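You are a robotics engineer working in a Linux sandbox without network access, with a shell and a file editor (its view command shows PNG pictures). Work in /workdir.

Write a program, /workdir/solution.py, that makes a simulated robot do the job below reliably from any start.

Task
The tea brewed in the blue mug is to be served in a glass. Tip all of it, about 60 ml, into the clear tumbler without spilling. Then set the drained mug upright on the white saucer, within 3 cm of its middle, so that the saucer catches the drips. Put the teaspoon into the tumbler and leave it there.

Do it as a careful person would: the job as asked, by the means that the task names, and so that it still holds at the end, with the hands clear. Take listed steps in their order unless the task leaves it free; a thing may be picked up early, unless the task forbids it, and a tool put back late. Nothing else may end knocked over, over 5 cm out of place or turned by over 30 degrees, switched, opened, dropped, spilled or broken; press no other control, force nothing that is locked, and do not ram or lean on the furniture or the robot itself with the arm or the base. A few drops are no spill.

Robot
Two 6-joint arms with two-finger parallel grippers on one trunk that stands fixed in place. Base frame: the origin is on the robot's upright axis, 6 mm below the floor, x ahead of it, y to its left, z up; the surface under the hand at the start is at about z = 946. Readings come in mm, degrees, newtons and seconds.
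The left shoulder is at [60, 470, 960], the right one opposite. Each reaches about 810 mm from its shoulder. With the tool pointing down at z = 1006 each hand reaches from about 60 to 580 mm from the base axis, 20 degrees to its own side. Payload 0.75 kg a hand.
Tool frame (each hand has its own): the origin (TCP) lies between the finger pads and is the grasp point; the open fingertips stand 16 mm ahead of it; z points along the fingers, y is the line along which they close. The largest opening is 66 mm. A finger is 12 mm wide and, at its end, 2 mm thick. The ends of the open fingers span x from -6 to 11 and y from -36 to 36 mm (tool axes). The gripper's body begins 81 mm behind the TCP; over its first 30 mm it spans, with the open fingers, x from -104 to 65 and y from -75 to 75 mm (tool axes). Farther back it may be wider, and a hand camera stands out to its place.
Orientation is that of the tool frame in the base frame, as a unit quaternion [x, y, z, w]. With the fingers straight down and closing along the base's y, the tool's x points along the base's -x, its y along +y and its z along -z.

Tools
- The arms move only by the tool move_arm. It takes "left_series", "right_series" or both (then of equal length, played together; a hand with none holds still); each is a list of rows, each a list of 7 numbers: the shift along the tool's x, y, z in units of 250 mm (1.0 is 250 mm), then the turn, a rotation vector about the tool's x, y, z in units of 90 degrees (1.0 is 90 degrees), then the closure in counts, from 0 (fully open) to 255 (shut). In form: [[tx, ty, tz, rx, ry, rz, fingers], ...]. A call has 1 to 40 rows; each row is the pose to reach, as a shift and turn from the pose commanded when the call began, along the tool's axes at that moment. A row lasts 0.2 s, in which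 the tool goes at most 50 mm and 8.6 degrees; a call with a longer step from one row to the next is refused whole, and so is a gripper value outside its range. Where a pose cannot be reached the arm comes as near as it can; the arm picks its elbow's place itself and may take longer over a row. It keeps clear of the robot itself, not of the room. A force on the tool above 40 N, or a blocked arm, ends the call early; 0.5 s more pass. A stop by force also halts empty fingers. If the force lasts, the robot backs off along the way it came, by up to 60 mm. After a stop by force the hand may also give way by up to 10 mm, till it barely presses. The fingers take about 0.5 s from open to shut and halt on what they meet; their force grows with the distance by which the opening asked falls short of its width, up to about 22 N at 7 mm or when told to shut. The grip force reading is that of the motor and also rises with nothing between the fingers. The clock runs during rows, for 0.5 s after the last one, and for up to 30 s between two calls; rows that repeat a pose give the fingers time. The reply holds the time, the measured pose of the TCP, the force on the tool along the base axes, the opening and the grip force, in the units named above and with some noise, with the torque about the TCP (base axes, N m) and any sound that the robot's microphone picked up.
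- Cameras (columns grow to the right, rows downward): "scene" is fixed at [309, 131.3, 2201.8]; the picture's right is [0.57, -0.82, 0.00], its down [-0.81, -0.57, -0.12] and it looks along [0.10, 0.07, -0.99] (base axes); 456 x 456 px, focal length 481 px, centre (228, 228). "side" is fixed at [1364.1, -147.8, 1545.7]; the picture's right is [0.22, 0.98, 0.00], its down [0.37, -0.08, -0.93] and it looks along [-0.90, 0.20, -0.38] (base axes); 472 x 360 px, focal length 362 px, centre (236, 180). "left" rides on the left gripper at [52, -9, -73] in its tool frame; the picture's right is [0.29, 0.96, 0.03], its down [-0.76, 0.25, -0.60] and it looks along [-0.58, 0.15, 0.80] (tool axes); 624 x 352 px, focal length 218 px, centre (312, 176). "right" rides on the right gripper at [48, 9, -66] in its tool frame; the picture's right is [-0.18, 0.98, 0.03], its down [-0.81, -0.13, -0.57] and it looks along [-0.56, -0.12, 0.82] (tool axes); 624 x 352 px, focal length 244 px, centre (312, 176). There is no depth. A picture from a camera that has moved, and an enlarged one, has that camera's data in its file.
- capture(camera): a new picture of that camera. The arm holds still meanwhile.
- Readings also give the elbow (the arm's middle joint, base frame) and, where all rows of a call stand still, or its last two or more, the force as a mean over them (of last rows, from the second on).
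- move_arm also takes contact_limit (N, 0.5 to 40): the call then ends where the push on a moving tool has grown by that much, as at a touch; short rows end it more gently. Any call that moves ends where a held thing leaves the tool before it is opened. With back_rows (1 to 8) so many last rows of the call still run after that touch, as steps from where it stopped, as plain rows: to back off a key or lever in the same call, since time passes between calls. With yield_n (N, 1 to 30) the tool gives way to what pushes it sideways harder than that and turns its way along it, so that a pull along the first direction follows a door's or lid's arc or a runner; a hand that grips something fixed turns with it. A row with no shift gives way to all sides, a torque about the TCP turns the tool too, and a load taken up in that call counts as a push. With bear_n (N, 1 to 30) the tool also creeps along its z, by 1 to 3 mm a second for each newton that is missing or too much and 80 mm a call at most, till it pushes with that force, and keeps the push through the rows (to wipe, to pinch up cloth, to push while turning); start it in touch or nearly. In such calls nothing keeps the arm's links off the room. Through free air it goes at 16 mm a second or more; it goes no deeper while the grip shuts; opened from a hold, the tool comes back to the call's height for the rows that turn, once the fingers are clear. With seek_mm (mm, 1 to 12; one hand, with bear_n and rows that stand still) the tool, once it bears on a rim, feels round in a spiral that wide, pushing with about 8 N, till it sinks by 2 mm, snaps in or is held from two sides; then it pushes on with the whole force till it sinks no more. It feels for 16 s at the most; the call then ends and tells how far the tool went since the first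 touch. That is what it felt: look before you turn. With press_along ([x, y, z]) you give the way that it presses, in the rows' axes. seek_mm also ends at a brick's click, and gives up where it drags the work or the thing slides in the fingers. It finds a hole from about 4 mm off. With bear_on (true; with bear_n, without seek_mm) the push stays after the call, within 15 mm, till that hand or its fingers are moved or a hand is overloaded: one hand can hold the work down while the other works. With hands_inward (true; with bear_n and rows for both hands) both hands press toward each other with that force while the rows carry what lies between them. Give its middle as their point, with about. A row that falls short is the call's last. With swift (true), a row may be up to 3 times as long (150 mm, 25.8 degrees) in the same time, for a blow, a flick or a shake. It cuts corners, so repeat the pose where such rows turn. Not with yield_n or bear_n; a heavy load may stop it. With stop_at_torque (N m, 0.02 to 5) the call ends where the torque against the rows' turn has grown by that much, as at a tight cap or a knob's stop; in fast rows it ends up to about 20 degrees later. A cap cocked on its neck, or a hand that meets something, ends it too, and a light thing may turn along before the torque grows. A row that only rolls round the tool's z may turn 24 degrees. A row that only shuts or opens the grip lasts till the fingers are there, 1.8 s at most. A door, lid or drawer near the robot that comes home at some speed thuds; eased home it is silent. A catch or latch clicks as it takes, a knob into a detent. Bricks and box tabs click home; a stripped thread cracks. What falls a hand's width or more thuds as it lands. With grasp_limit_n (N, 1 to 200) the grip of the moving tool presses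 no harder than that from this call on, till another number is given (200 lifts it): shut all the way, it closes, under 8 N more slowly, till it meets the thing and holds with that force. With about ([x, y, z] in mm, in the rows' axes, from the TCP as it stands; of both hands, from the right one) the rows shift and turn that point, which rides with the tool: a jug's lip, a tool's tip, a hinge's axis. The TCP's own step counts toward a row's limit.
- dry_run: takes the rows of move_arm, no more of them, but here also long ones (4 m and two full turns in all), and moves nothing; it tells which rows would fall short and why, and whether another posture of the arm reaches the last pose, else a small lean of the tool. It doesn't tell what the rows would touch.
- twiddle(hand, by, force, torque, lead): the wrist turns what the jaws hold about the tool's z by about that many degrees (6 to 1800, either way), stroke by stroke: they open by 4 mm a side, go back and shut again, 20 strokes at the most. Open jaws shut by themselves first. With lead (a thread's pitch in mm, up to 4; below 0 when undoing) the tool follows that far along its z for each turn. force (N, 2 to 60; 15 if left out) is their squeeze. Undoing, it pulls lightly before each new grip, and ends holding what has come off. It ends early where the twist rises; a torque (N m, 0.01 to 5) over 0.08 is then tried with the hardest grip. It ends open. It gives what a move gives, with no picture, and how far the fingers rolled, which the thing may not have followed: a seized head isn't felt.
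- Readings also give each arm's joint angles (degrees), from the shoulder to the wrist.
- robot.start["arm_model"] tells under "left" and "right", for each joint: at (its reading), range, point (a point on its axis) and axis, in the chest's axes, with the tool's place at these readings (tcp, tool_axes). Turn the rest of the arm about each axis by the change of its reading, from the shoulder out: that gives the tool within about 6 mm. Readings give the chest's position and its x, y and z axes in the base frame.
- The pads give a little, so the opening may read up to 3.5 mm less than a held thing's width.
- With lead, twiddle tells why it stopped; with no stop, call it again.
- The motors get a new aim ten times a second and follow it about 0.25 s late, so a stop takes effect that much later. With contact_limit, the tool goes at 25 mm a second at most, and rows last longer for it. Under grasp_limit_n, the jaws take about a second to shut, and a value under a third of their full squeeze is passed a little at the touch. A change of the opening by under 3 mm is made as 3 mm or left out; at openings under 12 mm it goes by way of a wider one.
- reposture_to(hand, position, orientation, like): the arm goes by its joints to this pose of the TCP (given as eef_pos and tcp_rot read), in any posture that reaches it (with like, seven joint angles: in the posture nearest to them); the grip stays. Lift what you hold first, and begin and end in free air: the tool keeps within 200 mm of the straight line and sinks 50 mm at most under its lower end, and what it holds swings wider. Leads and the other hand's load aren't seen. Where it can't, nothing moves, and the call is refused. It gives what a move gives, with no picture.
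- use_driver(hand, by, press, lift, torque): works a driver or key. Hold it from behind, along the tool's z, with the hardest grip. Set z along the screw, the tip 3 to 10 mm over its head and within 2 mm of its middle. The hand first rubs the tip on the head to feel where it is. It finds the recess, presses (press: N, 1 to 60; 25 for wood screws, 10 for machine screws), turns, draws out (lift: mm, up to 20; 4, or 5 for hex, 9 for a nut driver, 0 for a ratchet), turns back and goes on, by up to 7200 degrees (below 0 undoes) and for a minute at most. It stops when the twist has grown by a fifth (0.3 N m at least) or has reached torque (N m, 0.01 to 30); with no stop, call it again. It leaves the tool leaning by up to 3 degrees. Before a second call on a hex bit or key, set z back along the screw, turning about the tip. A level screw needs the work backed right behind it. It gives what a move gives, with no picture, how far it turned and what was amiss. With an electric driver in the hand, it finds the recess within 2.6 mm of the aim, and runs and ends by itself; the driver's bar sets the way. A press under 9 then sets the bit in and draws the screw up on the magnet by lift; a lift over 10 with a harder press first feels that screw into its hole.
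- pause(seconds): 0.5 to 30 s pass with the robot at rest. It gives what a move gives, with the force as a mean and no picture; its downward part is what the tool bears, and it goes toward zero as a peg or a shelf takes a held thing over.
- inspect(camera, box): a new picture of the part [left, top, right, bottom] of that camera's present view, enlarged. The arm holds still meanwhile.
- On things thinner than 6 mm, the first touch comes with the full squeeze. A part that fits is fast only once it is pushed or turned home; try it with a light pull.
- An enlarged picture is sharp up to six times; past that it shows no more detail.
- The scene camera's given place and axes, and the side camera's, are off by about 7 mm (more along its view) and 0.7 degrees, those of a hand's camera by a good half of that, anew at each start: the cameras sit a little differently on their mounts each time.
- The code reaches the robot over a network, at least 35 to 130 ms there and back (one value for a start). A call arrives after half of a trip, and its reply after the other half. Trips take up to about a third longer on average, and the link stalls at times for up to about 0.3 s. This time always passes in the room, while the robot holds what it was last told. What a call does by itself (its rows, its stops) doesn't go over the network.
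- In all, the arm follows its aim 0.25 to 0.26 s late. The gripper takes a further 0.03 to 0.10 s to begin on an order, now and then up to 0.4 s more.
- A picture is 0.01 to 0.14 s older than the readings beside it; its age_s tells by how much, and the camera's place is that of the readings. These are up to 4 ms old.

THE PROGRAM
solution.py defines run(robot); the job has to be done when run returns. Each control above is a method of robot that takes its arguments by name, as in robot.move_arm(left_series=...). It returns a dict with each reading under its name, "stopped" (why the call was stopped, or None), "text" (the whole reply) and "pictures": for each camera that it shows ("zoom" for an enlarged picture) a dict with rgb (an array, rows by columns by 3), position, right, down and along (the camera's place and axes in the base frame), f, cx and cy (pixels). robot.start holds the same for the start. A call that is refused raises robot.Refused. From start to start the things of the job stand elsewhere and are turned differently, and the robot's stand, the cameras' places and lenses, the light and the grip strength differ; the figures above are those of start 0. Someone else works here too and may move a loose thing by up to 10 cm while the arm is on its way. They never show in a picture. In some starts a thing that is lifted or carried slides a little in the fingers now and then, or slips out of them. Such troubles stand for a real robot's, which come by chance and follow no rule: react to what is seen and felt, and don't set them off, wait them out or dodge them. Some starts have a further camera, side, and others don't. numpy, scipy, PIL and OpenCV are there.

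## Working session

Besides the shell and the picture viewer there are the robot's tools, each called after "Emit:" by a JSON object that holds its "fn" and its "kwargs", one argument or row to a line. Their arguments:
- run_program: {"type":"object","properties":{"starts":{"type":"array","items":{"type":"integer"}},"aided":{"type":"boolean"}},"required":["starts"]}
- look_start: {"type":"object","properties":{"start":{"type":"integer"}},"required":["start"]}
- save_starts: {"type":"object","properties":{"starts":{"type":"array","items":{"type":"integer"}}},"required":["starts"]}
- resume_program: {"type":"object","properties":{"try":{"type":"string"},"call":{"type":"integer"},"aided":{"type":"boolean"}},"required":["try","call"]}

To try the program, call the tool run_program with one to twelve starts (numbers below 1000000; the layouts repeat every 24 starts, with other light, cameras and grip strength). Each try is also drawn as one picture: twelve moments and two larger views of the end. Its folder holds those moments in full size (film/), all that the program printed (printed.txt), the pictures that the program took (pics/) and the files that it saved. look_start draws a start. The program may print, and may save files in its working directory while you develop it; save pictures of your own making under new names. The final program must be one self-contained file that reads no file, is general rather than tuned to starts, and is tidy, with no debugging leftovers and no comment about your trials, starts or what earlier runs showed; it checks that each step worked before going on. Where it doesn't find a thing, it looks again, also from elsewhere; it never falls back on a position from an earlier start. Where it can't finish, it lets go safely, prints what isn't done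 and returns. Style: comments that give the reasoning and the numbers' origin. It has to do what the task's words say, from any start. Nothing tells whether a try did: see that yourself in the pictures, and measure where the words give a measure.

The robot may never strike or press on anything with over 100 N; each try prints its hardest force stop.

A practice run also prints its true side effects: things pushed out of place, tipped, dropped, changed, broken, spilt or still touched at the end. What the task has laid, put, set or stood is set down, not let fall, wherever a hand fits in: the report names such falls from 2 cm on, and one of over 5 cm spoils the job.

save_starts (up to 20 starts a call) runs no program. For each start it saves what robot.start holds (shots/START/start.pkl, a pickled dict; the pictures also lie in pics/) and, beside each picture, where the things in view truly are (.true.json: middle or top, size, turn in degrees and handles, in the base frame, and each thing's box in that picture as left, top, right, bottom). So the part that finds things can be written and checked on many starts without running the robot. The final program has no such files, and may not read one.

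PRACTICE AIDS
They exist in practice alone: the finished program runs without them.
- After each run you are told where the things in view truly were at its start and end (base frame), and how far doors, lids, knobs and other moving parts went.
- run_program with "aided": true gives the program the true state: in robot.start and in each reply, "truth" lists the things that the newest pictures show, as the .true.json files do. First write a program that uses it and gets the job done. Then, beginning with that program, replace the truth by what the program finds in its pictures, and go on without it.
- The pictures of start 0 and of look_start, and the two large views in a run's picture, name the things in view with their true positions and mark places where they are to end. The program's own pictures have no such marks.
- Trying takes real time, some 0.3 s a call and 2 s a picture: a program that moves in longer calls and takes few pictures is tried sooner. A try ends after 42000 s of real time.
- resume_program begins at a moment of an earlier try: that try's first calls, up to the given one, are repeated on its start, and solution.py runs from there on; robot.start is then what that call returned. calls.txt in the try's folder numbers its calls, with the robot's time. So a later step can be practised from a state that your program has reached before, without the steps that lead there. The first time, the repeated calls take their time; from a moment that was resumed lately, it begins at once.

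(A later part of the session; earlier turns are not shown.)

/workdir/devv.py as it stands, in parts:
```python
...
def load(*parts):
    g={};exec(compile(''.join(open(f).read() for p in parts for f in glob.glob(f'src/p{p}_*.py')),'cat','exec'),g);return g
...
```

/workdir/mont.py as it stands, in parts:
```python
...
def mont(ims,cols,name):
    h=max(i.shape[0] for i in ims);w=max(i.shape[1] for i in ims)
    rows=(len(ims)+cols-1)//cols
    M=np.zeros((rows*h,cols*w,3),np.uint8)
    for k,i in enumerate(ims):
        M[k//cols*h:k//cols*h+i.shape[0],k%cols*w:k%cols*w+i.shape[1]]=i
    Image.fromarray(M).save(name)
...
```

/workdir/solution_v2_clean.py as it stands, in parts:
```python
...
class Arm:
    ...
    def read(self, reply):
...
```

Emit:
{"fn": "run_program", "kwargs": {
  "starts": [7020,7021,7022,7023,7024,7025,7026,7027,7028,7029,7030,7031]
}}

```text
start 7020: the program ran to its end; ended at 263 s after 207 calls; force stops 0; side effects: none; picture: runs/049_start7020/film.png
truly, at the start (base frame, mm): blue mug middle [695.0, -179.0, 991.0], turned -94.0 degrees; tumbler middle [620.0, 87.0, 990.0], turned 73.0 degrees; saucer middle [413.0, -181.0, 954.0], turned 109.0 degrees; teaspoon middle [472.0, 152.0, 951.0], turned 86.0 degrees; bamboo trivet middle [459.0, -568.0, 948.0], turned -65.0 degrees; milk jug middle [649.0, 586.0, 994.0], turned 61.0 degrees
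truly, at the end (base frame, mm): blue mug middle [407.0, -201.0, 998.0], turned -84.0 degrees; tumbler middle [620.0, 87.0, 990.0], turned 73.0 degrees; saucer middle [413.0, -181.0, 954.0], turned 109.0 degrees; teaspoon middle [628.0, 77.0, 1011.0], turned 126.0 degrees; bamboo trivet middle [459.0, -568.0, 948.0], turned -65.0 degrees; milk jug middle [649.0, 586.0, 994.0], turned 61.0 degrees
truly, parts that move: near cable flap turns from 0 (shut) to 100 (open) degrees: -0 at the start, -0 to -0 on the way, -0 at the end; far cable flap turns from 0 (shut) to 100 (open) degrees: -0 at the start, -0 to -0 on the way, -0 at the end
Done.

start 7021: the program ran to its end; ended at 224 s after 189 calls; force stops 0; side effects: none; picture: runs/049_start7021/film.png
truly, at the start (base frame, mm): blue mug middle [617.0, -346.0, 982.0], turned -97.0 degrees; tumbler middle [678.0, -191.0, 980.0], turned -60.0 degrees; saucer middle [462.0, -226.0, 944.0], turned -97.0 degrees; teaspoon middle [552.0, 56.0, 941.0], turned -120.0 degrees; bamboo trivet middle [467.0, -626.0, 938.0], turned -149.0 degrees; milk jug middle [650.0, 323.0, 984.0], turned 101.0 degrees
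truly, at the end (base frame, mm): blue mug middle [454.0, -243.0, 988.0], turned -105.0 degrees; tumbler middle [678.0, -191.0, 980.0], turned -60.0 degrees; saucer middle [462.0, -226.0, 944.0], turned -97.0 degrees; teaspoon middle [688.0, -183.0, 1002.0], turned -132.0 degrees; bamboo trivet middle [467.0, -626.0, 938.0], turned -149.0 degrees; milk jug middle [650.0, 323.0, 984.0], turned 101.0 degrees
truly, parts that move: near cable flap turns from 0 (shut) to 100 (open) degrees: -0 at the start, -0 to -0 on the way, -0 at the end; far cable flap turns from 0 (shut) to 100 (open) degrees: -0 at the start, -0 to -0 on the way, -0 at the end
Trouble: the spoon is no longer where it was
Done.

start 7022: the program ran to its end; ended at 171 s after 159 calls; force stops 0; side effects: none; picture: runs/049_start7022/film.png
truly, at the start (base frame, mm): blue mug middle [613.0, 249.0, 994.0], turned -80.0 degrees; tumbler middle [640.0, 437.0, 993.0], turned -108.0 degrees; saucer middle [468.0, 30.0, 957.0], turned 11.0 degrees; teaspoon middle [423.0, 515.0, 954.0], turned 69.0 degrees; bamboo trivet middle [491.0, -192.0, 950.0], turned -62.0 degrees
truly, at the end (base frame, mm): blue mug middle [461.0, 16.0, 1000.0], turned -116.0 degrees; tumbler middle [640.0, 437.0, 993.0], turned -108.0 degrees; saucer middle [468.0, 30.0, 957.0], turned 11.0 degrees; teaspoon middle [648.0, 427.0, 1014.0], turned 122.0 degrees; bamboo trivet middle [491.0, -192.0, 950.0], turned -62.0 degrees
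truly, parts that move: near cable flap turns from 0 (shut) to 100 (open) degrees: -0 at the start, -0 to -0 on the way, -0 at the end; far cable flap turns from 0 (shut) to 100 (open) degrees: -0 at the start, -0 to -0 on the way, -0 at the end
Trouble: the left arm stopped in row 6 (left hand): the held thing left the tool; the commanded pose is now the measured one
Done.

start 7023: the program ran to its end; ended at 136 s after 123 calls; force stops 0; side effects: none; picture: runs/049_start7023/film.png
truly, at the start (base frame, mm): blue mug middle [646.0, 167.0, 995.0], turned -77.0 degrees; tumbler middle [676.0, 357.0, 993.0], turned 161.0 degrees; saucer middle [471.0, -20.0, 957.0], turned 175.0 degrees; teaspoon middle [455.0, 479.0, 954.0], turned 126.0 degrees; bamboo trivet middle [521.0, -295.0, 952.0], turned -67.0 degrees
truly, at the end (base frame, mm): blue mug middle [460.0, -37.0, 1001.0], turned -126.0 degrees; tumbler middle [676.0, 357.0, 993.0], turned 161.0 degrees; saucer middle [471.0, -20.0, 957.0], turned 175.0 degrees; teaspoon middle [688.0, 349.0, 1017.0], turned 168.0 degrees; bamboo trivet middle [521.0, -295.0, 952.0], turned -67.0 degrees
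truly, parts that move: near cable flap turns from 0 (shut) to 100 (open) degrees: -0 at the start, -0 to -0 on the way, -0 at the end; far cable flap turns from 0 (shut) to 100 (open) degrees: -0 at the start, -0 to -0 on the way, -0 at the end
Done.

start 7024: the program ran to its end; ended at 233 s after 195 calls; force stops 0; side effects: none; picture: runs/049_start7024/film.png
truly, at the start (base frame, mm): blue mug middle [731.0, -163.0, 988.0], turned -79.0 degrees; tumbler middle [593.0, 21.0, 987.0], turned -5.0 degrees; saucer middle [444.0, 6.0, 951.0], turned 2.0 degrees; teaspoon middle [524.0, 209.0, 948.0], turned 103.0 degrees; bamboo trivet middle [520.0, -404.0, 945.0], turned -53.0 degrees
truly, at the end (base frame, mm): blue mug middle [445.0, -13.0, 994.0], turned -88.0 degrees; tumbler middle [593.0, 21.0, 987.0], turned -5.0 degrees; saucer middle [444.0, 6.0, 951.0], turned 2.0 degrees; teaspoon middle [599.0, 10.0, 1008.0], turned 121.0 degrees; bamboo trivet middle [520.0, -404.0, 945.0], turned -53.0 degrees
truly, parts that move: near cable flap turns from 0 (shut) to 100 (open) degrees: -0 at the start, -0 to -0 on the way, -0 at the end; far cable flap turns from 0 (shut) to 100 (open) degrees: -0 at the start, -0 to -0 on the way, -0 at the end
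Trouble: the spoon is no longer where it was
Done.

start 7025: the program ran to its end; ended at 160 s after 144 calls; force stops 0; side effects: none; picture: runs/049_start7025/film.png
truly, at the start (base frame, mm): blue mug middle [706.0, 288.0, 989.0], turned -72.0 degrees; tumbler middle [547.0, 444.0, 987.0], turned 8.0 degrees; saucer middle [441.0, 61.0, 951.0], turned 118.0 degrees; teaspoon middle [388.0, 432.0, 948.0], turned -63.0 degrees
truly, at the end (base frame, mm): blue mug middle [441.0, 42.0, 995.0], turned -97.0 degrees; tumbler middle [547.0, 444.0, 987.0], turned 8.0 degrees; saucer middle [441.0, 61.0, 951.0], turned 118.0 degrees; teaspoon middle [559.0, 450.0, 1009.0], turned -135.0 degrees
truly, parts that move: near cable flap turns from 0 (shut) to 100 (open) degrees: -0 at the start, -0 to -0 on the way, -0 at the end; far cable flap turns from 0 (shut) to 100 (open) degrees: -0 at the start, -0 to -0 on the way, -0 at the end
Trouble: the spoon is no longer where it was
Done.

start 7026: the program ran to its end; ended at 251 s after 233 calls; force stops 0; side effects: none; picture: runs/049_start7026/film.png
truly, at the start (base frame, mm): blue mug middle [670.0, 111.0, 994.0], turned -97.0 degrees; tumbler middle [603.0, 386.0, 992.0], turned 102.0 degrees; saucer middle [412.0, 142.0, 956.0], turned -95.0 degrees; teaspoon middle [602.0, 484.0, 953.0], turned 32.0 degrees; bamboo trivet middle [494.0, -260.0, 951.0], turned -50.0 degrees
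truly, at the end (base frame, mm): blue mug middle [420.0, 121.0, 1000.0], turned -64.0 degrees; tumbler middle [603.0, 386.0, 992.0], turned 102.0 degrees; saucer middle [412.0, 142.0, 956.0], turned -95.0 degrees; teaspoon middle [616.0, 385.0, 1014.0], turned -170.0 degrees; bamboo trivet middle [494.0, -260.0, 951.0], turned -50.0 degrees
truly, parts that move: near cable flap turns from 0 (shut) to 100 (open) degrees: -0 at the start, -0 to -0 on the way, -0 at the end; far cable flap turns from 0 (shut) to 100 (open) degrees: -0 at the start, -0 to -0 on the way, -0 at the end
Trouble: the spoon is no longer where it was
Trouble: the jaws shut to 0.0 mm, which is not the spoon
Done.

start 7027: the program ran to its end; ended at 205 s after 171 calls; force stops 0; side effects: none; picture: runs/049_start7027/film.png
truly, at the start (base frame, mm): blue mug middle [648.0, -266.0, 997.0], turned -79.0 degrees; tumbler middle [616.0, -145.0, 995.0], turned 137.0 degrees; saucer middle [402.0, -190.0, 959.0], turned -166.0 degrees; teaspoon middle [450.0, 116.0, 956.0], turned 72.0 degrees; bamboo trivet middle [459.0, -552.0, 953.0], turned -93.0 degrees
truly, at the end (base frame, mm): blue mug middle [414.0, -204.0, 1003.0], turned -52.0 degrees; tumbler middle [616.0, -145.0, 995.0], turned 137.0 degrees; saucer middle [402.0, -190.0, 959.0], turned -166.0 degrees; teaspoon middle [624.0, -135.0, 1017.0], turned -107.0 degrees; bamboo trivet middle [459.0, -552.0, 953.0], turned -93.0 degrees
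truly, parts that move: near cable flap turns from 0 (shut) to 100 (open) degrees: -0 at the start, -0 to -0 on the way, -0 at the end; far cable flap turns from 0 (shut) to 100 (open) degrees: -0 at the start, -0 to -0 on the way, -0 at the end
Done.

start 7028: the program ran to its end; ended at 260 s after 211 calls; force stops 0; side effects: none; picture: runs/049_start7028/film.png
truly, at the start (base frame, mm): blue mug middle [710.0, -170.0, 996.0], turned -91.0 degrees; tumbler middle [586.0, 66.0, 995.0], turned 12.0 degrees; saucer middle [538.0, -181.0, 959.0], turned 162.0 degrees; teaspoon middle [445.0, 119.0, 956.0], turned -15.0 degrees; bamboo trivet middle [470.0, -477.0, 953.0], turned -100.0 degrees; milk jug middle [614.0, 542.0, 999.0], turned 76.0 degrees; sugar bowl lid middle [723.0, 479.0, 1025.0], turned -138.0 degrees
truly, at the end (base frame, mm): blue mug middle [522.0, -188.0, 1003.0], turned -169.0 degrees; tumbler middle [586.0, 66.0, 995.0], turned 12.0 degrees; saucer middle [538.0, -181.0, 959.0], turned 162.0 degrees; teaspoon middle [594.0, 56.0, 1016.0], turned 122.0 degrees; bamboo trivet middle [470.0, -477.0, 953.0], turned -100.0 degrees; milk jug middle [614.0, 542.0, 999.0], turned 76.0 degrees; sugar bowl lid middle [723.0, 479.0, 1025.0], turned -138.0 degrees
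truly, parts that move: near cable flap turns from 0 (shut) to 100 (open) degrees: -0 at the start, -0 to -0 on the way, -0 at the end; far cable flap turns from 0 (shut) to 100 (open) degrees: -0 at the start, -0 to -0 on the way, -0 at the end
Done.

start 7029: the program ran to its end; ended at 224 s after 187 calls; force stops 0; side effects: none; picture: runs/049_start7029/film.png
truly, at the start (base frame, mm): blue mug middle [615.0, -35.0, 991.0], turned -105.0 degrees; tumbler middle [576.0, 109.0, 990.0], turned -109.0 degrees; saucer middle [347.0, -61.0, 954.0], turned -17.0 degrees; teaspoon middle [587.0, 258.0, 951.0], turned 22.0 degrees; bamboo trivet middle [411.0, -423.0, 948.0], turned -124.0 degrees; milk jug middle [664.0, 551.0, 994.0], turned 117.0 degrees
truly, at the end (base frame, mm): blue mug middle [336.0, -75.0, 997.0], turned -127.0 degrees; tumbler middle [576.0, 109.0, 990.0], turned -109.0 degrees; saucer middle [347.0, -61.0, 954.0], turned -17.0 degrees; teaspoon middle [585.0, 100.0, 1011.0], turned 142.0 degrees; bamboo trivet middle [411.0, -423.0, 948.0], turned -124.0 degrees; milk jug middle [664.0, 551.0, 994.0], turned 117.0 degrees
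truly, parts that move: near cable flap turns from 0 (shut) to 100 (open) degrees: -0 at the start, -0 to -0 on the way, -0 at the end; far cable flap turns from 0 (shut) to 100 (open) degrees: -0 at the start, -0 to -0 on the way, -0 at the end
Trouble: the spoon is no longer where it was
Done.

start 7030: the program ran to its end; ended at 231 s after 191 calls; force stops 0; side effects: none; picture: runs/049_start7030/film.png
truly, at the start (base frame, mm): blue mug middle [636.0, -425.0, 993.0], turned -95.0 degrees; tumbler middle [446.0, -96.0, 991.0], turned -149.0 degrees; saucer middle [405.0, -470.0, 955.0], turned -147.0 degrees; teaspoon middle [342.0, -77.0, 952.0], turned -124.0 degrees; bamboo trivet middle [469.0, -697.0, 949.0], turned -98.0 degrees; milk jug middle [621.0, 315.0, 995.0], turned 136.0 degrees
truly, at the end (base frame, mm): blue mug middle [423.0, -485.0, 999.0], turned -36.0 degrees; tumbler middle [446.0, -96.0, 991.0], turned -149.0 degrees; saucer middle [405.0, -470.0, 955.0], turned -147.0 degrees; teaspoon middle [448.0, -83.0, 1013.0], turned -105.0 degrees; bamboo trivet middle [469.0, -697.0, 949.0], turned -98.0 degrees; milk jug middle [621.0, 315.0, 995.0], turned 136.0 degrees
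truly, parts that move: near cable flap turns from 0 (shut) to 100 (open) degrees: -0 at the start, -0 to -0 on the way, -0 at the end; far cable flap turns from 0 (shut) to 100 (open) degrees: -0 at the start, -0 to -0 on the way, -0 at the end
Trouble: the right hand does not see the spoon where it should be
Done.

start 7031: the program ran to its end; ended at 250 s after 196 calls; force stops 0; side effects: none; picture: runs/049_start7031/film.png
truly, at the start (base frame, mm): blue mug middle [617.0, -306.0, 996.0], turned -85.0 degrees; tumbler middle [666.0, -161.0, 995.0], turned -111.0 degrees; saucer middle [381.0, -297.0, 959.0], turned 127.0 degrees; teaspoon middle [512.0, 163.0, 956.0], turned -45.0 degrees; bamboo trivet middle [405.0, -647.0, 953.0], turned -99.0 degrees
truly, at the end (base frame, mm): blue mug middle [394.0, -309.0, 1002.0], turned -59.0 degrees; tumbler middle [666.0, -161.0, 995.0], turned -111.0 degrees; saucer middle [381.0, -297.0, 959.0], turned 127.0 degrees; teaspoon middle [653.0, -166.0, 1015.0], turned 18.0 degrees; bamboo trivet middle [405.0, -647.0, 953.0], turned -99.0 degrees
truly, parts that move: near cable flap turns from 0 (shut) to 100 (open) degrees: -0 at the start, -0 to -0 on the way, -0 at the end; far cable flap turns from 0 (shut) to 100 (open) degrees: -0 at the start, -0 to -0 on the way, -0 at the end
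Trouble: the spoon is no longer where it was
Done.
```

```bash
cd /workdir && cat mont.py; ls runs/048_start7019 runs/048_start7019/film; ls runs/048_start7019/pics | grep png | tail -22; cat runs/048_start7019/printed.txt; tail -40 runs/048_start7019/calls.txt | cut -c1-150
```

```text
import pickle,numpy as np,cv2,sys
from PIL import Image
def mont(ims,cols,name):
    h=max(i.shape[0] for i in ims);w=max(i.shape[1] for i in ims)
    rows=(len(ims)+cols-1)//cols
    M=np.zeros((rows*h,cols*w,3),np.uint8)
    for k,i in enumerate(ims):
        M[k//cols*h:k//cols*h+i.shape[0],k%cols*w:k%cols*w+i.shape[1]]=i
    Image.fromarray(M).save(name)
if __name__=='__main__':
  for b in range(2):
    ims=[]
    for s in range(b*12,b*12+12):
        d=pickle.load(open(f'shots/{s}/start.pkl','rb'))
        i=d['pictures']['scene']['rgb'].copy();cv2.putText(i,str(s),(5,20),0,0.7,(255,0,0),2);ims.append(i)
    mont(ims,4,f'v/scene{b}.png')
runs/048_start7019:
calls.txt
film
film.png
pics
printed.txt
solution.py

runs/048_start7019/film:
00_0s.png
01_6s.png
02_22s.png
03_36s.png
04_48s.png
05_61s.png
06_77s.png
07_90s.png
08_98s.png
09_110s.png
10_136s.png
11_141s.png
088_zoom.png
089_zoom.png
090_zoom.png
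094_left.png
095_zoom.png
097_left.png
098_zoom.png
101_left.png
102_zoom.png
105_left.png
106_zoom.png
124_zoom.png
128_zoom.png
129_zoom.png
137_scene.png
138_zoom.png
139_zoom.png
140_zoom.png
141_zoom.png
142_zoom.png
143_zoom.png
144_zoom.png
Trouble: the left arm stopped in row 4 (left hand): the held thing left the tool; the commanded pose is now the measured one
Done.
84 103.4 s move_arm
85 103.4 s capture
86 103.5 s inspect
87 104.8 s move_arm
88 104.9 s capture
89 104.9 s inspect
90 106.2 s move_arm
91 107.0 s move_arm
92 107.8 s move_arm
93 108.5 s move_arm
94 109.5 s move_arm
95 110.5 s move_arm
96 111.8 s move_arm
97 112.6 s move_arm
98 114.0 s move_arm
99 114.9 s move_arm
100 116.1 s move_arm
101 117.0 s move_arm
102 118.3 s move_arm
103 119.4 s pause
104 121.3 s move_arm
105 121.5 s inspect
106 128.5 s move_arm
107 129.2 s move_arm
108 129.3 s inspect
109 129.3 s inspect
110 131.1 s move_arm
111 131.9 s reposture_to
112 133.5 s move_arm
113 134.7 s move_arm
114 136.2 s move_arm
115 138.7 s reposture_to
116 138.8 s capture
117 138.9 s inspect
118 139.0 s inspect
119 139.1 s inspect
120 139.2 s inspect
121 140.3 s inspect
122 140.4 s inspect
123 140.5 s inspect
```

```bash
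cd /workdir && python3 - <<'E'
import numpy as np,glob,cv2
from PIL import Image
from mont import mont
# start: mug xyz turned, tumbler xyz, saucer xyz, spoon xyz
D={7008:(336,83,999,-107,542,256,992,340,102,956,555,256,1013),7009:(345,-55,986,-129,537,158,978,358,-39,942,550,159,1000),
7010:(581,-192,995,-101,469,118,988,582,-173,952,482,117,1009),7011:(448,149,999,-79,585,419,992,442,167,956,596,412,1013),
7012:(587,459,1000,-44,492,705,993,569,471,957,496,717,1014),7013:(340,-295,985,-93,478,63,978,349,-276,942,491,61,1000),
7014:(406,-565,987,-45,492,-361,979,392,-550,943,502,-369,1001),7015:(493,-56,987,-89,477,93,979,490,-40,943,490,92,1000),
7016:(524,-312,990,-108,523,35,983,529,-292,947,536,33,1004),7017:(436,-133,986,-170,515,117,979,454,-137,943,522,106,1000),
7018:(428,-436,995,-137,483,-170,987,436,-419,951,495,-166,1008),7019:(364,52,1001,-179,703,302,994,382,52,958,707,288,1014),
7020:(407,-201,998,-84,620,87,990,413,-181,954,628,77,1011),7021:(454,-243,988,-105,678,-191,980,462,-226,944,688,-183,1002),
7022:(461,16,1000,-116,640,437,993,468,30,957,648,427,1014),7023:(460,-37,1001,-126,676,357,993,471,-20,957,688,349,1017),
7024:(445,-13,994,-88,593,21,987,444,6,951,599,10,1008),7025:(441,42,995,-97,547,444,987,441,61,951,559,450,1009),
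7026:(420,121,1000,-64,603,386,992,412,142,956,616,385,1014),7027:(414,-204,1003,-52,616,-145,995,402,-190,959,624,-135,1017),
7028:(522,-188,1003,-169,586,66,995,538,-181,959,594,56,1016),7029:(336,-75,997,-127,576,109,990,347,-61,954,585,100,1011),
7030:(423,-485,999,-36,446,-96,991,405,-470,955,448,-83,1013),7031:(394,-309,1002,-59,666,-161,995,381,-297,959,653,-166,1015)}
for s,d in D.items():
    a=np.radians(d[3]);ax=np.array(d[:2])-19*np.array([np.cos(a),np.sin(a)])
    print(s,'axis-saucer %.1f'%np.linalg.norm(ax-d[7:9]),'bbox-saucer %.1f'%np.linalg.norm(np.array(d[:2])-d[7:9]),'dz',d[2]-d[9],'spoon-glass %.1f'%np.linalg.norm(np.array(d[10:12])-d[4:6]),'dz',d[12]-d[6])
im=Image.open('runs/048_start7019/film.png');print(im.size)
E
```

```text
7008 axis-saucer 1.8 bbox-saucer 19.4 dz 43 spoon-glass 13.0 dz 21
7009 axis-saucer 1.6 bbox-saucer 20.6 dz 44 spoon-glass 13.0 dz 22
7010 axis-saucer 2.6 bbox-saucer 19.0 dz 43 spoon-glass 13.0 dz 21
7011 axis-saucer 2.5 bbox-saucer 19.0 dz 43 spoon-glass 13.0 dz 21
7012 axis-saucer 4.5 bbox-saucer 21.6 dz 43 spoon-glass 12.6 dz 21
7013 axis-saucer 8.0 bbox-saucer 21.0 dz 43 spoon-glass 13.2 dz 22
7014 axis-saucer 1.7 bbox-saucer 20.5 dz 44 spoon-glass 12.8 dz 22
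7015 axis-saucer 4.0 bbox-saucer 16.3 dz 44 spoon-glass 13.0 dz 21
7016 axis-saucer 2.1 bbox-saucer 20.6 dz 43 spoon-glass 13.2 dz 21
7017 axis-saucer 7.3 bbox-saucer 18.4 dz 43 spoon-glass 13.0 dz 21
7018 axis-saucer 7.1 bbox-saucer 18.8 dz 44 spoon-glass 12.6 dz 21
7019 axis-saucer 1.1 bbox-saucer 18.0 dz 43 spoon-glass 14.6 dz 20
7020 axis-saucer 8.1 bbox-saucer 20.9 dz 44 spoon-glass 12.8 dz 21
7021 axis-saucer 3.4 bbox-saucer 18.8 dz 44 spoon-glass 12.8 dz 22
7022 axis-saucer 3.4 bbox-saucer 15.7 dz 43 spoon-glass 12.8 dz 21
7023 axis-saucer 1.6 bbox-saucer 20.2 dz 44 spoon-glass 14.4 dz 24
7024 axis-saucer 0.3 bbox-saucer 19.0 dz 43 spoon-glass 12.5 dz 21
7025 axis-saucer 2.3 bbox-saucer 19.0 dz 44 spoon-glass 13.4 dz 22
7026 axis-saucer 3.9 bbox-saucer 22.5 dz 44 spoon-glass 13.0 dz 22
7027 axis-saucer 1.0 bbox-saucer 18.4 dz 44 spoon-glass 12.8 dz 22
7028 axis-saucer 4.3 bbox-saucer 17.5 dz 44 spoon-glass 12.8 dz 21
7029 axis-saucer 1.3 bbox-saucer 17.8 dz 43 spoon-glass 12.7 dz 21
7030 axis-saucer 4.6 bbox-saucer 23.4 dz 44 spoon-glass 13.2 dz 22
7031 axis-saucer 5.4 bbox-saucer 17.7 dz 43 spoon-glass 13.9 dz 20
(1280, 1000)
```

View /workdir/runs/048_start7019/film.png

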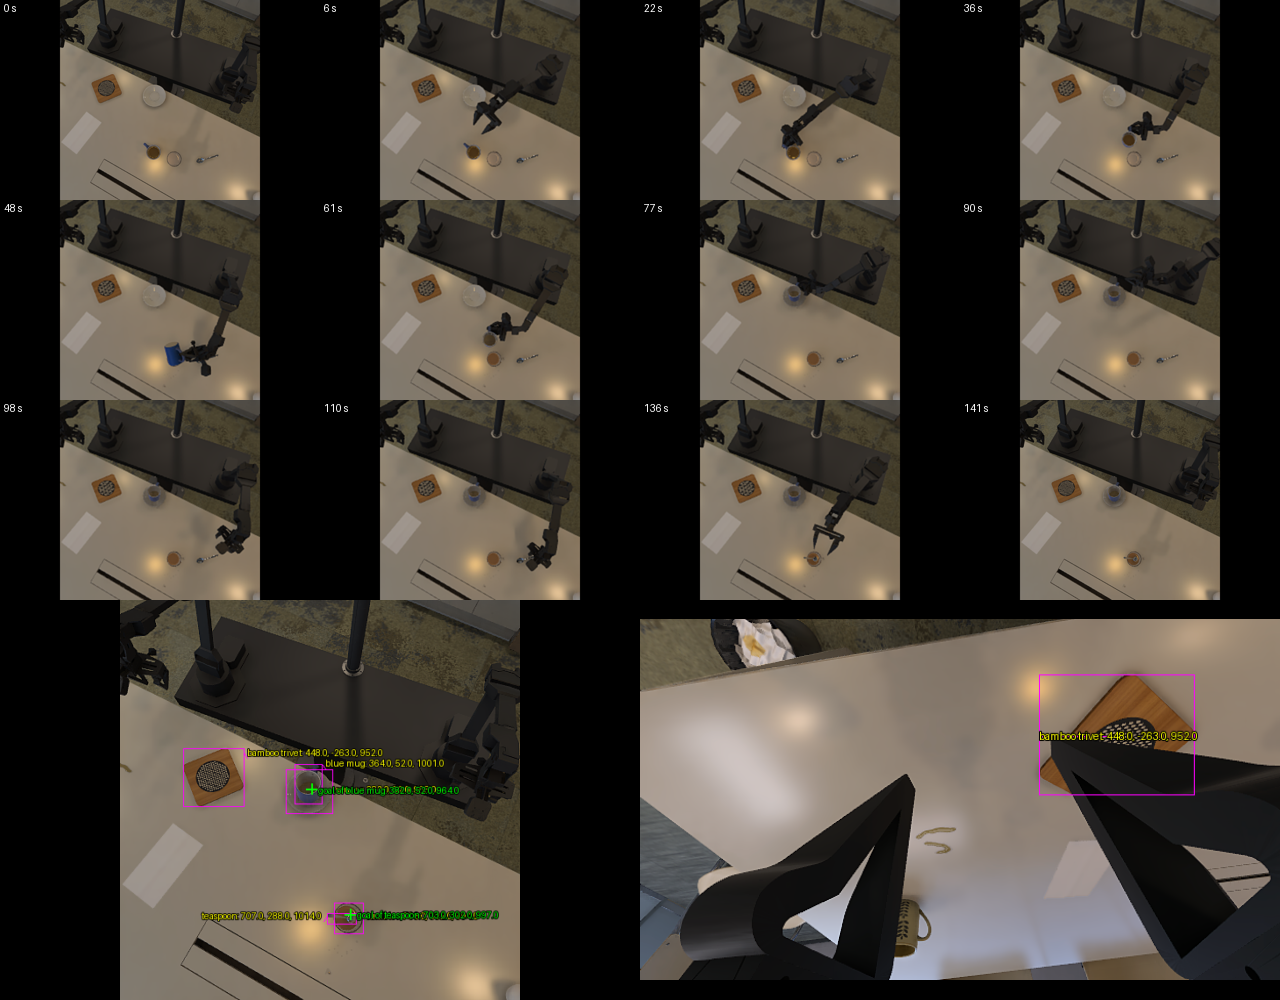

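```bash
cd /workdir && python3 - <<'E'
import numpy as np,glob,cv2,os
from PIL import Image
from mont import mont
G=[];M=[]
for d in sorted(glob.glob('runs/04[89]_start70*')):
    f=sorted(glob.glob(d+'/pics/*.png'))
    k=max(i for i,n in enumerate(f) if n.endswith('scene.png'))
    z=[n for n in f[k+1:] if 'zoom' in n]
    import json
    s=d[-4:]
    print(s,len(z),end='; ')
    # pick zooms by where they point
    import re
    exec(open('/dev/stdin').read()) if False else None
    G.append((s,z));
import pickle;pickle.dump(G,open('/tmp/endz.pkl','wb'))
print(open(G[0][1][0].replace('.png','.json')).read())
E
```

```text
7008 4; 7009 4; 7010 4; 7011 4; 7012 5; 7013 4; 7014 4; 7015 4; 7016 4; 7017 4; 7018 4; 7019 7; 7020 4; 7021 4; 7022 4; 7023 4; 7024 4; 7025 4; 7026 4; 7027 4; 7028 4; 7029 4; 7030 4; 7031 7; {"position": [172.9, -209.5, 2148.3], "right": [0.8523, -0.5231, 0.0], "down": [-0.4706, -0.7667, -0.4366], "along": [0.2284, 0.3721, -0.8996], "f": 2414.0, "cx": 244.6, "cy": -124.4, "age_s": 0.053}
```

```bash
cd /workdir && python3 - <<'E'
import numpy as np,glob,cv2,pickle
from PIL import Image
from mont import mont
G=pickle.load(open('/tmp/endz.pkl','rb'))
for idx,name in ((1,'glass'),(0,'mug')):
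    ims=[]
    for s,z in G:
        i=cv2.resize(np.array(Image.open(z[idx]).convert('RGB')),(300,300),interpolation=cv2.INTER_AREA)
        cv2.putText(i,s,(5,20),0,0.6,(255,0,0),2);ims.append(i)
    mont(ims,6,f'v/end_{name}.png')
E
```

```text
(no output)
```

View /workdir/v/end_glass.png

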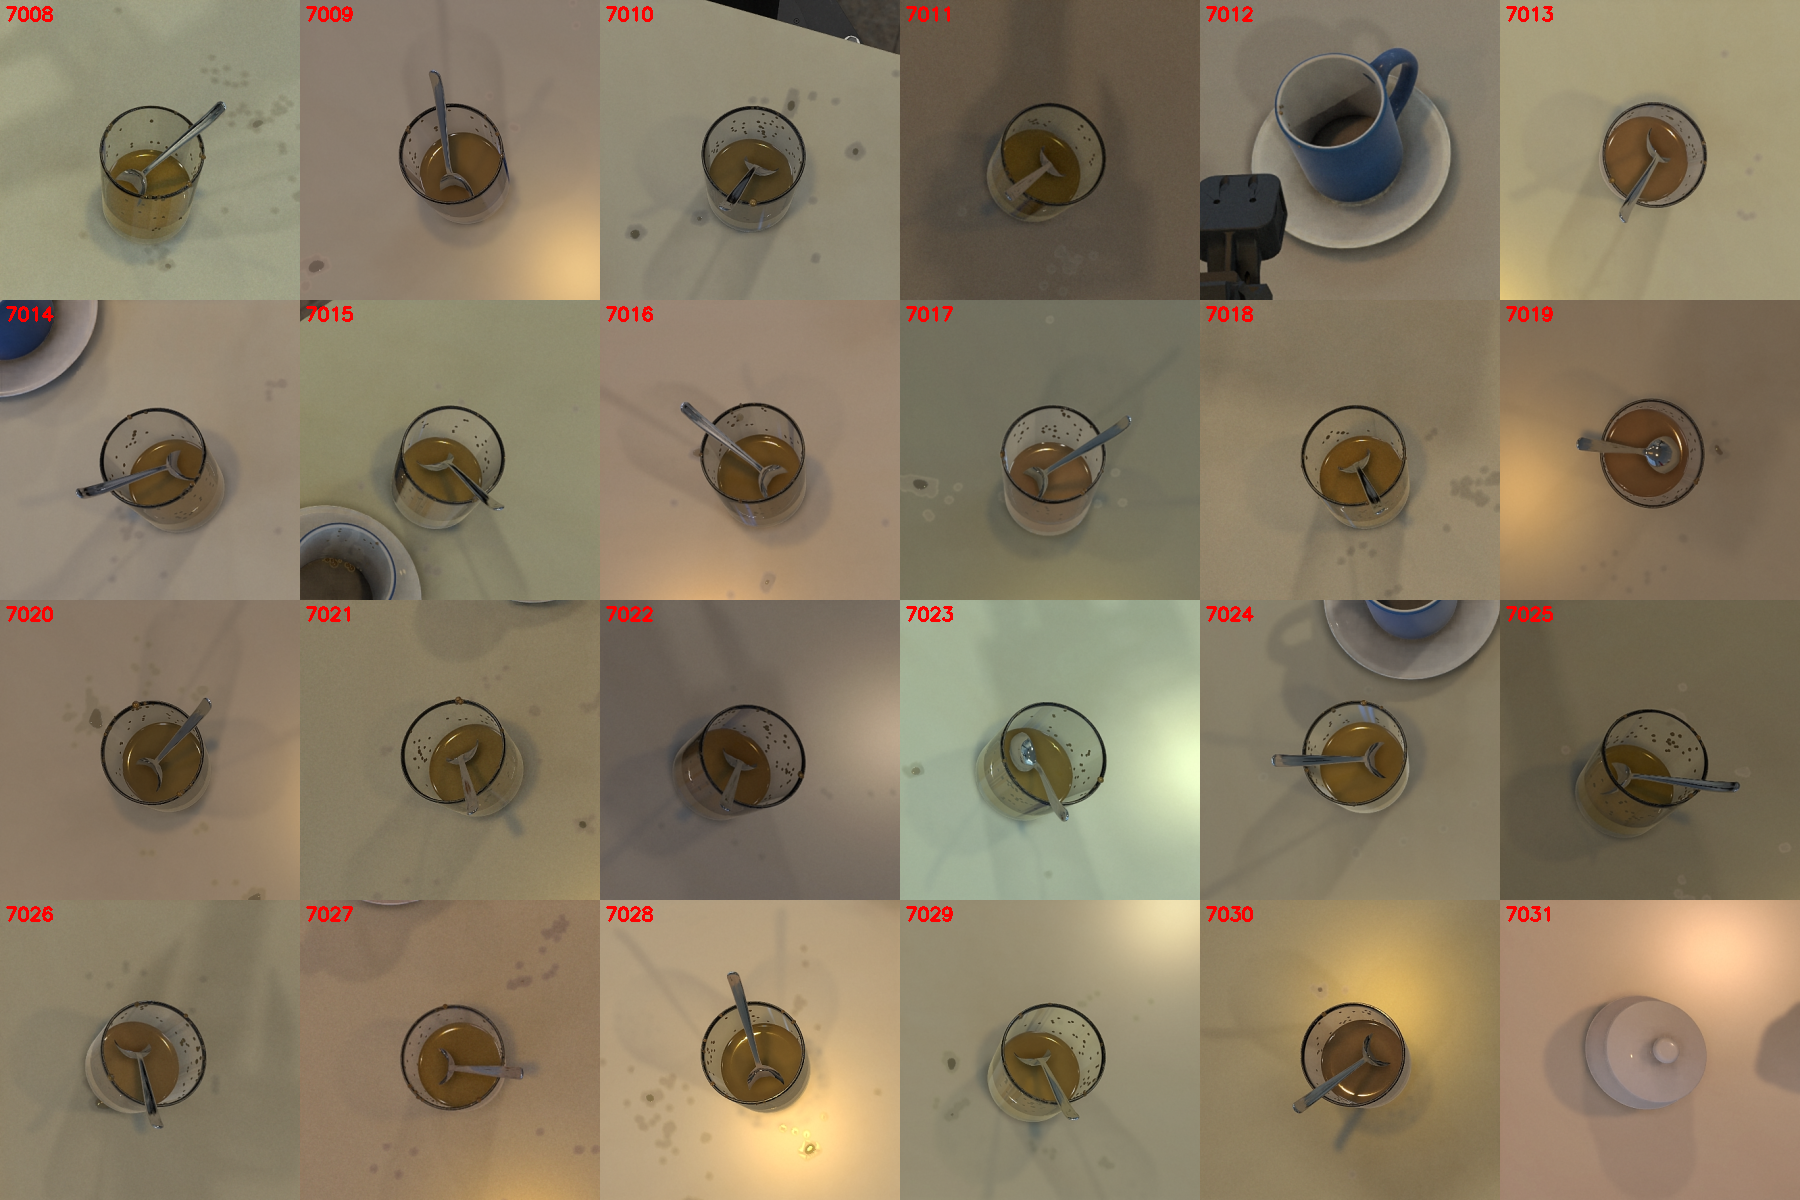

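View /workdir/v/end_mug.png

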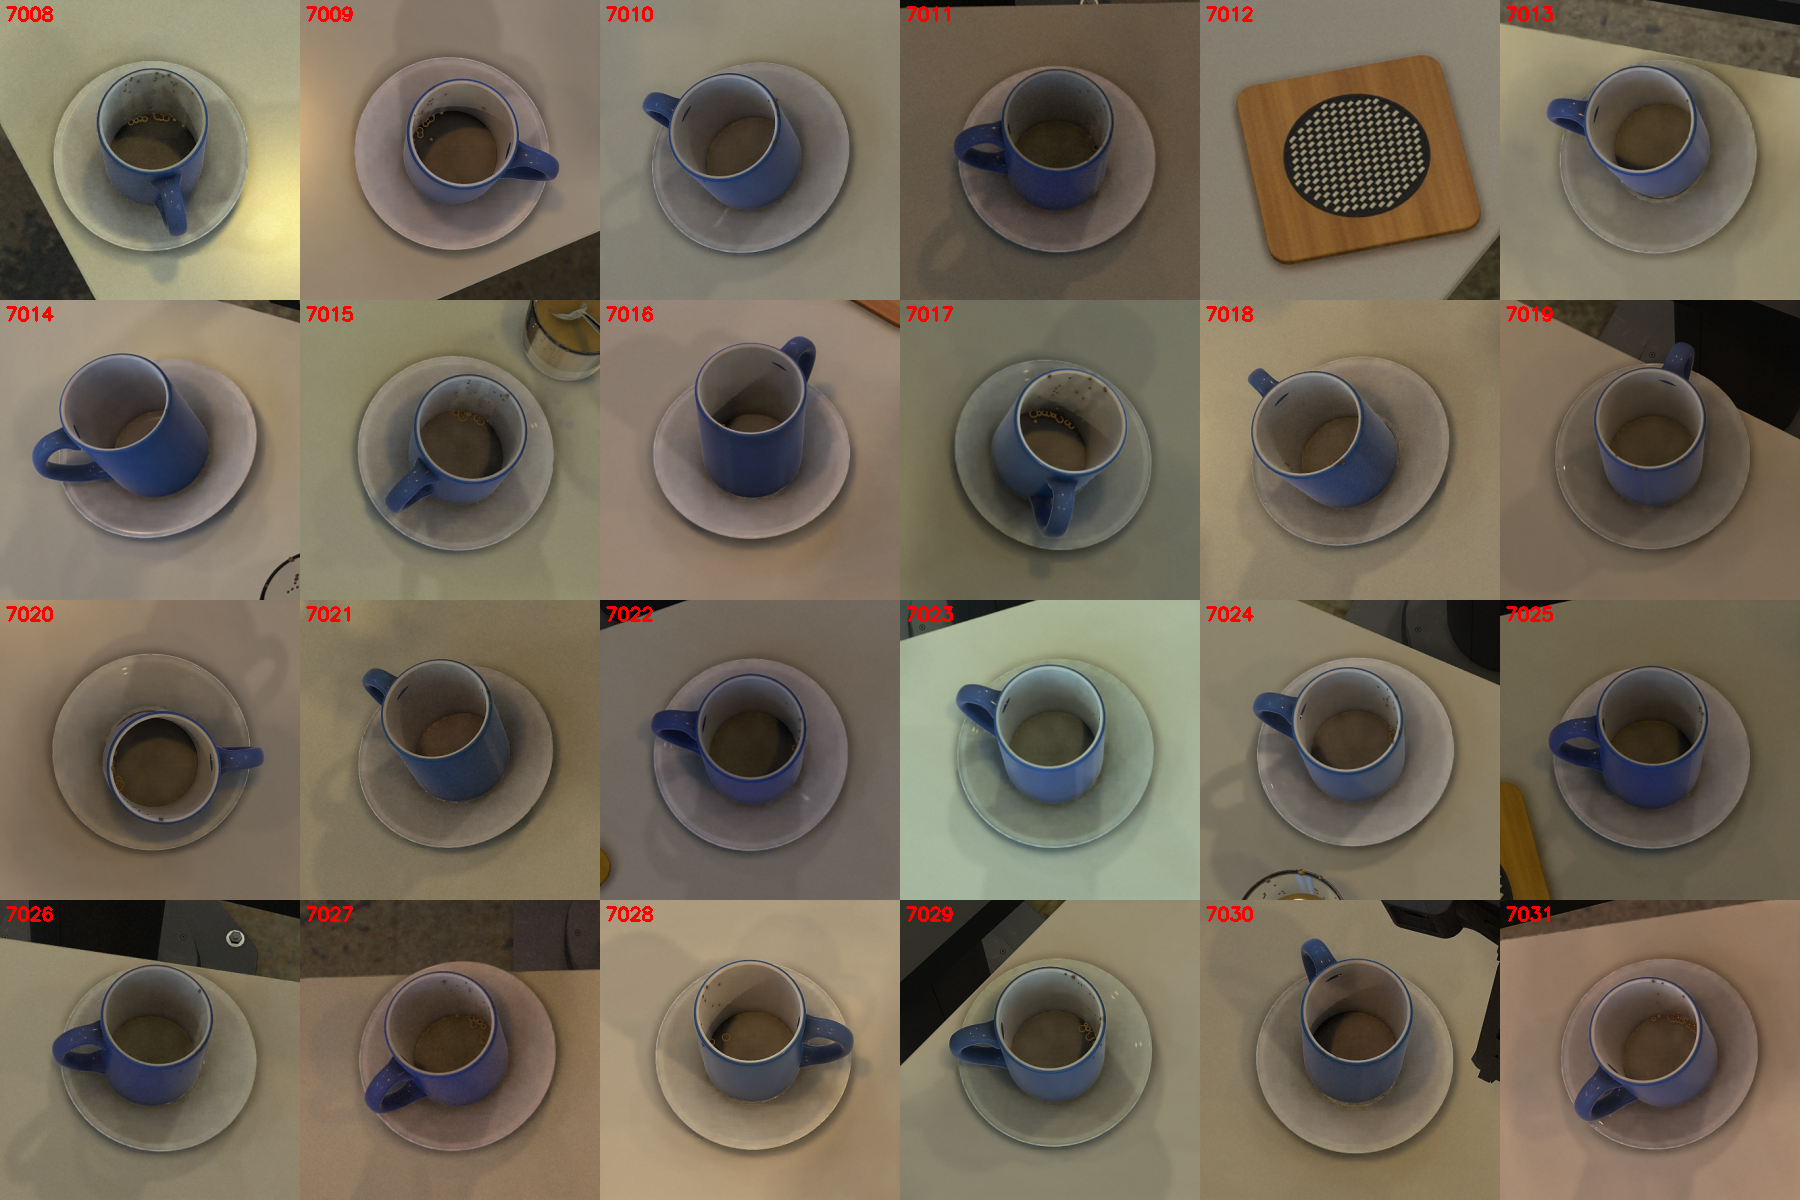

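```bash
cd /workdir && python3 - <<'E'
import numpy as np,glob,cv2,pickle
from PIL import Image
from mont import mont
G=dict(pickle.load(open('/tmp/endz.pkl','rb')))
L=[('7012',G['7012'][2]),('7031',G['7031'][4]),('7019',G['7019'][1]),('7023',G['7023'][1]),('7019 before','runs/048_start7019/pics/128_zoom.png'),('7019 before','runs/048_start7019/pics/129_zoom.png')]
ims=[]
for s,n in L:
    i=cv2.resize(np.array(Image.open(n).convert('RGB')),(500,500),interpolation=cv2.INTER_CUBIC)
    cv2.putText(i,s,(5,20),0,0.6,(255,0,0),2);ims.append(i)
mont(ims,3,'v/end_x.png')
E
for s in 048_start7018 049_start7022; do echo $s; grep -n -E "reposture|pause" runs/$s/calls.txt | tr '\n' ';' | cut -c1-900; echo; done
```

```text
048_start7018
7:7 5.1 s reposture_to;25:25 21.8 s pause;41:41 48.3 s pause;72:72 95.6 s reposture_to;79:79 105.6 s reposture_to;107:107 133.1 s pause;109:109 136.3 s reposture_to;113:113 144.6 s reposture_to;120:120 154.5 s reposture_to;147:147 180.3 s pause;165:165 211.8 s reposture_to;172:172 216.9 s reposture_to;198:198 242.1 s pause;215:215 271.3 s reposture_to;

049_start7022
7:7 4.0 s reposture_to;26:26 19.5 s pause;42:42 41.6 s pause;66:66 80.0 s reposture_to;73:73 84.9 s reposture_to;99:99 107.0 s pause;101:101 109.8 s reposture_to;105:105 118.2 s reposture_to;112:112 122.6 s reposture_to;137:137 143.8 s pause;154:154 170.5 s reposture_to;
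```

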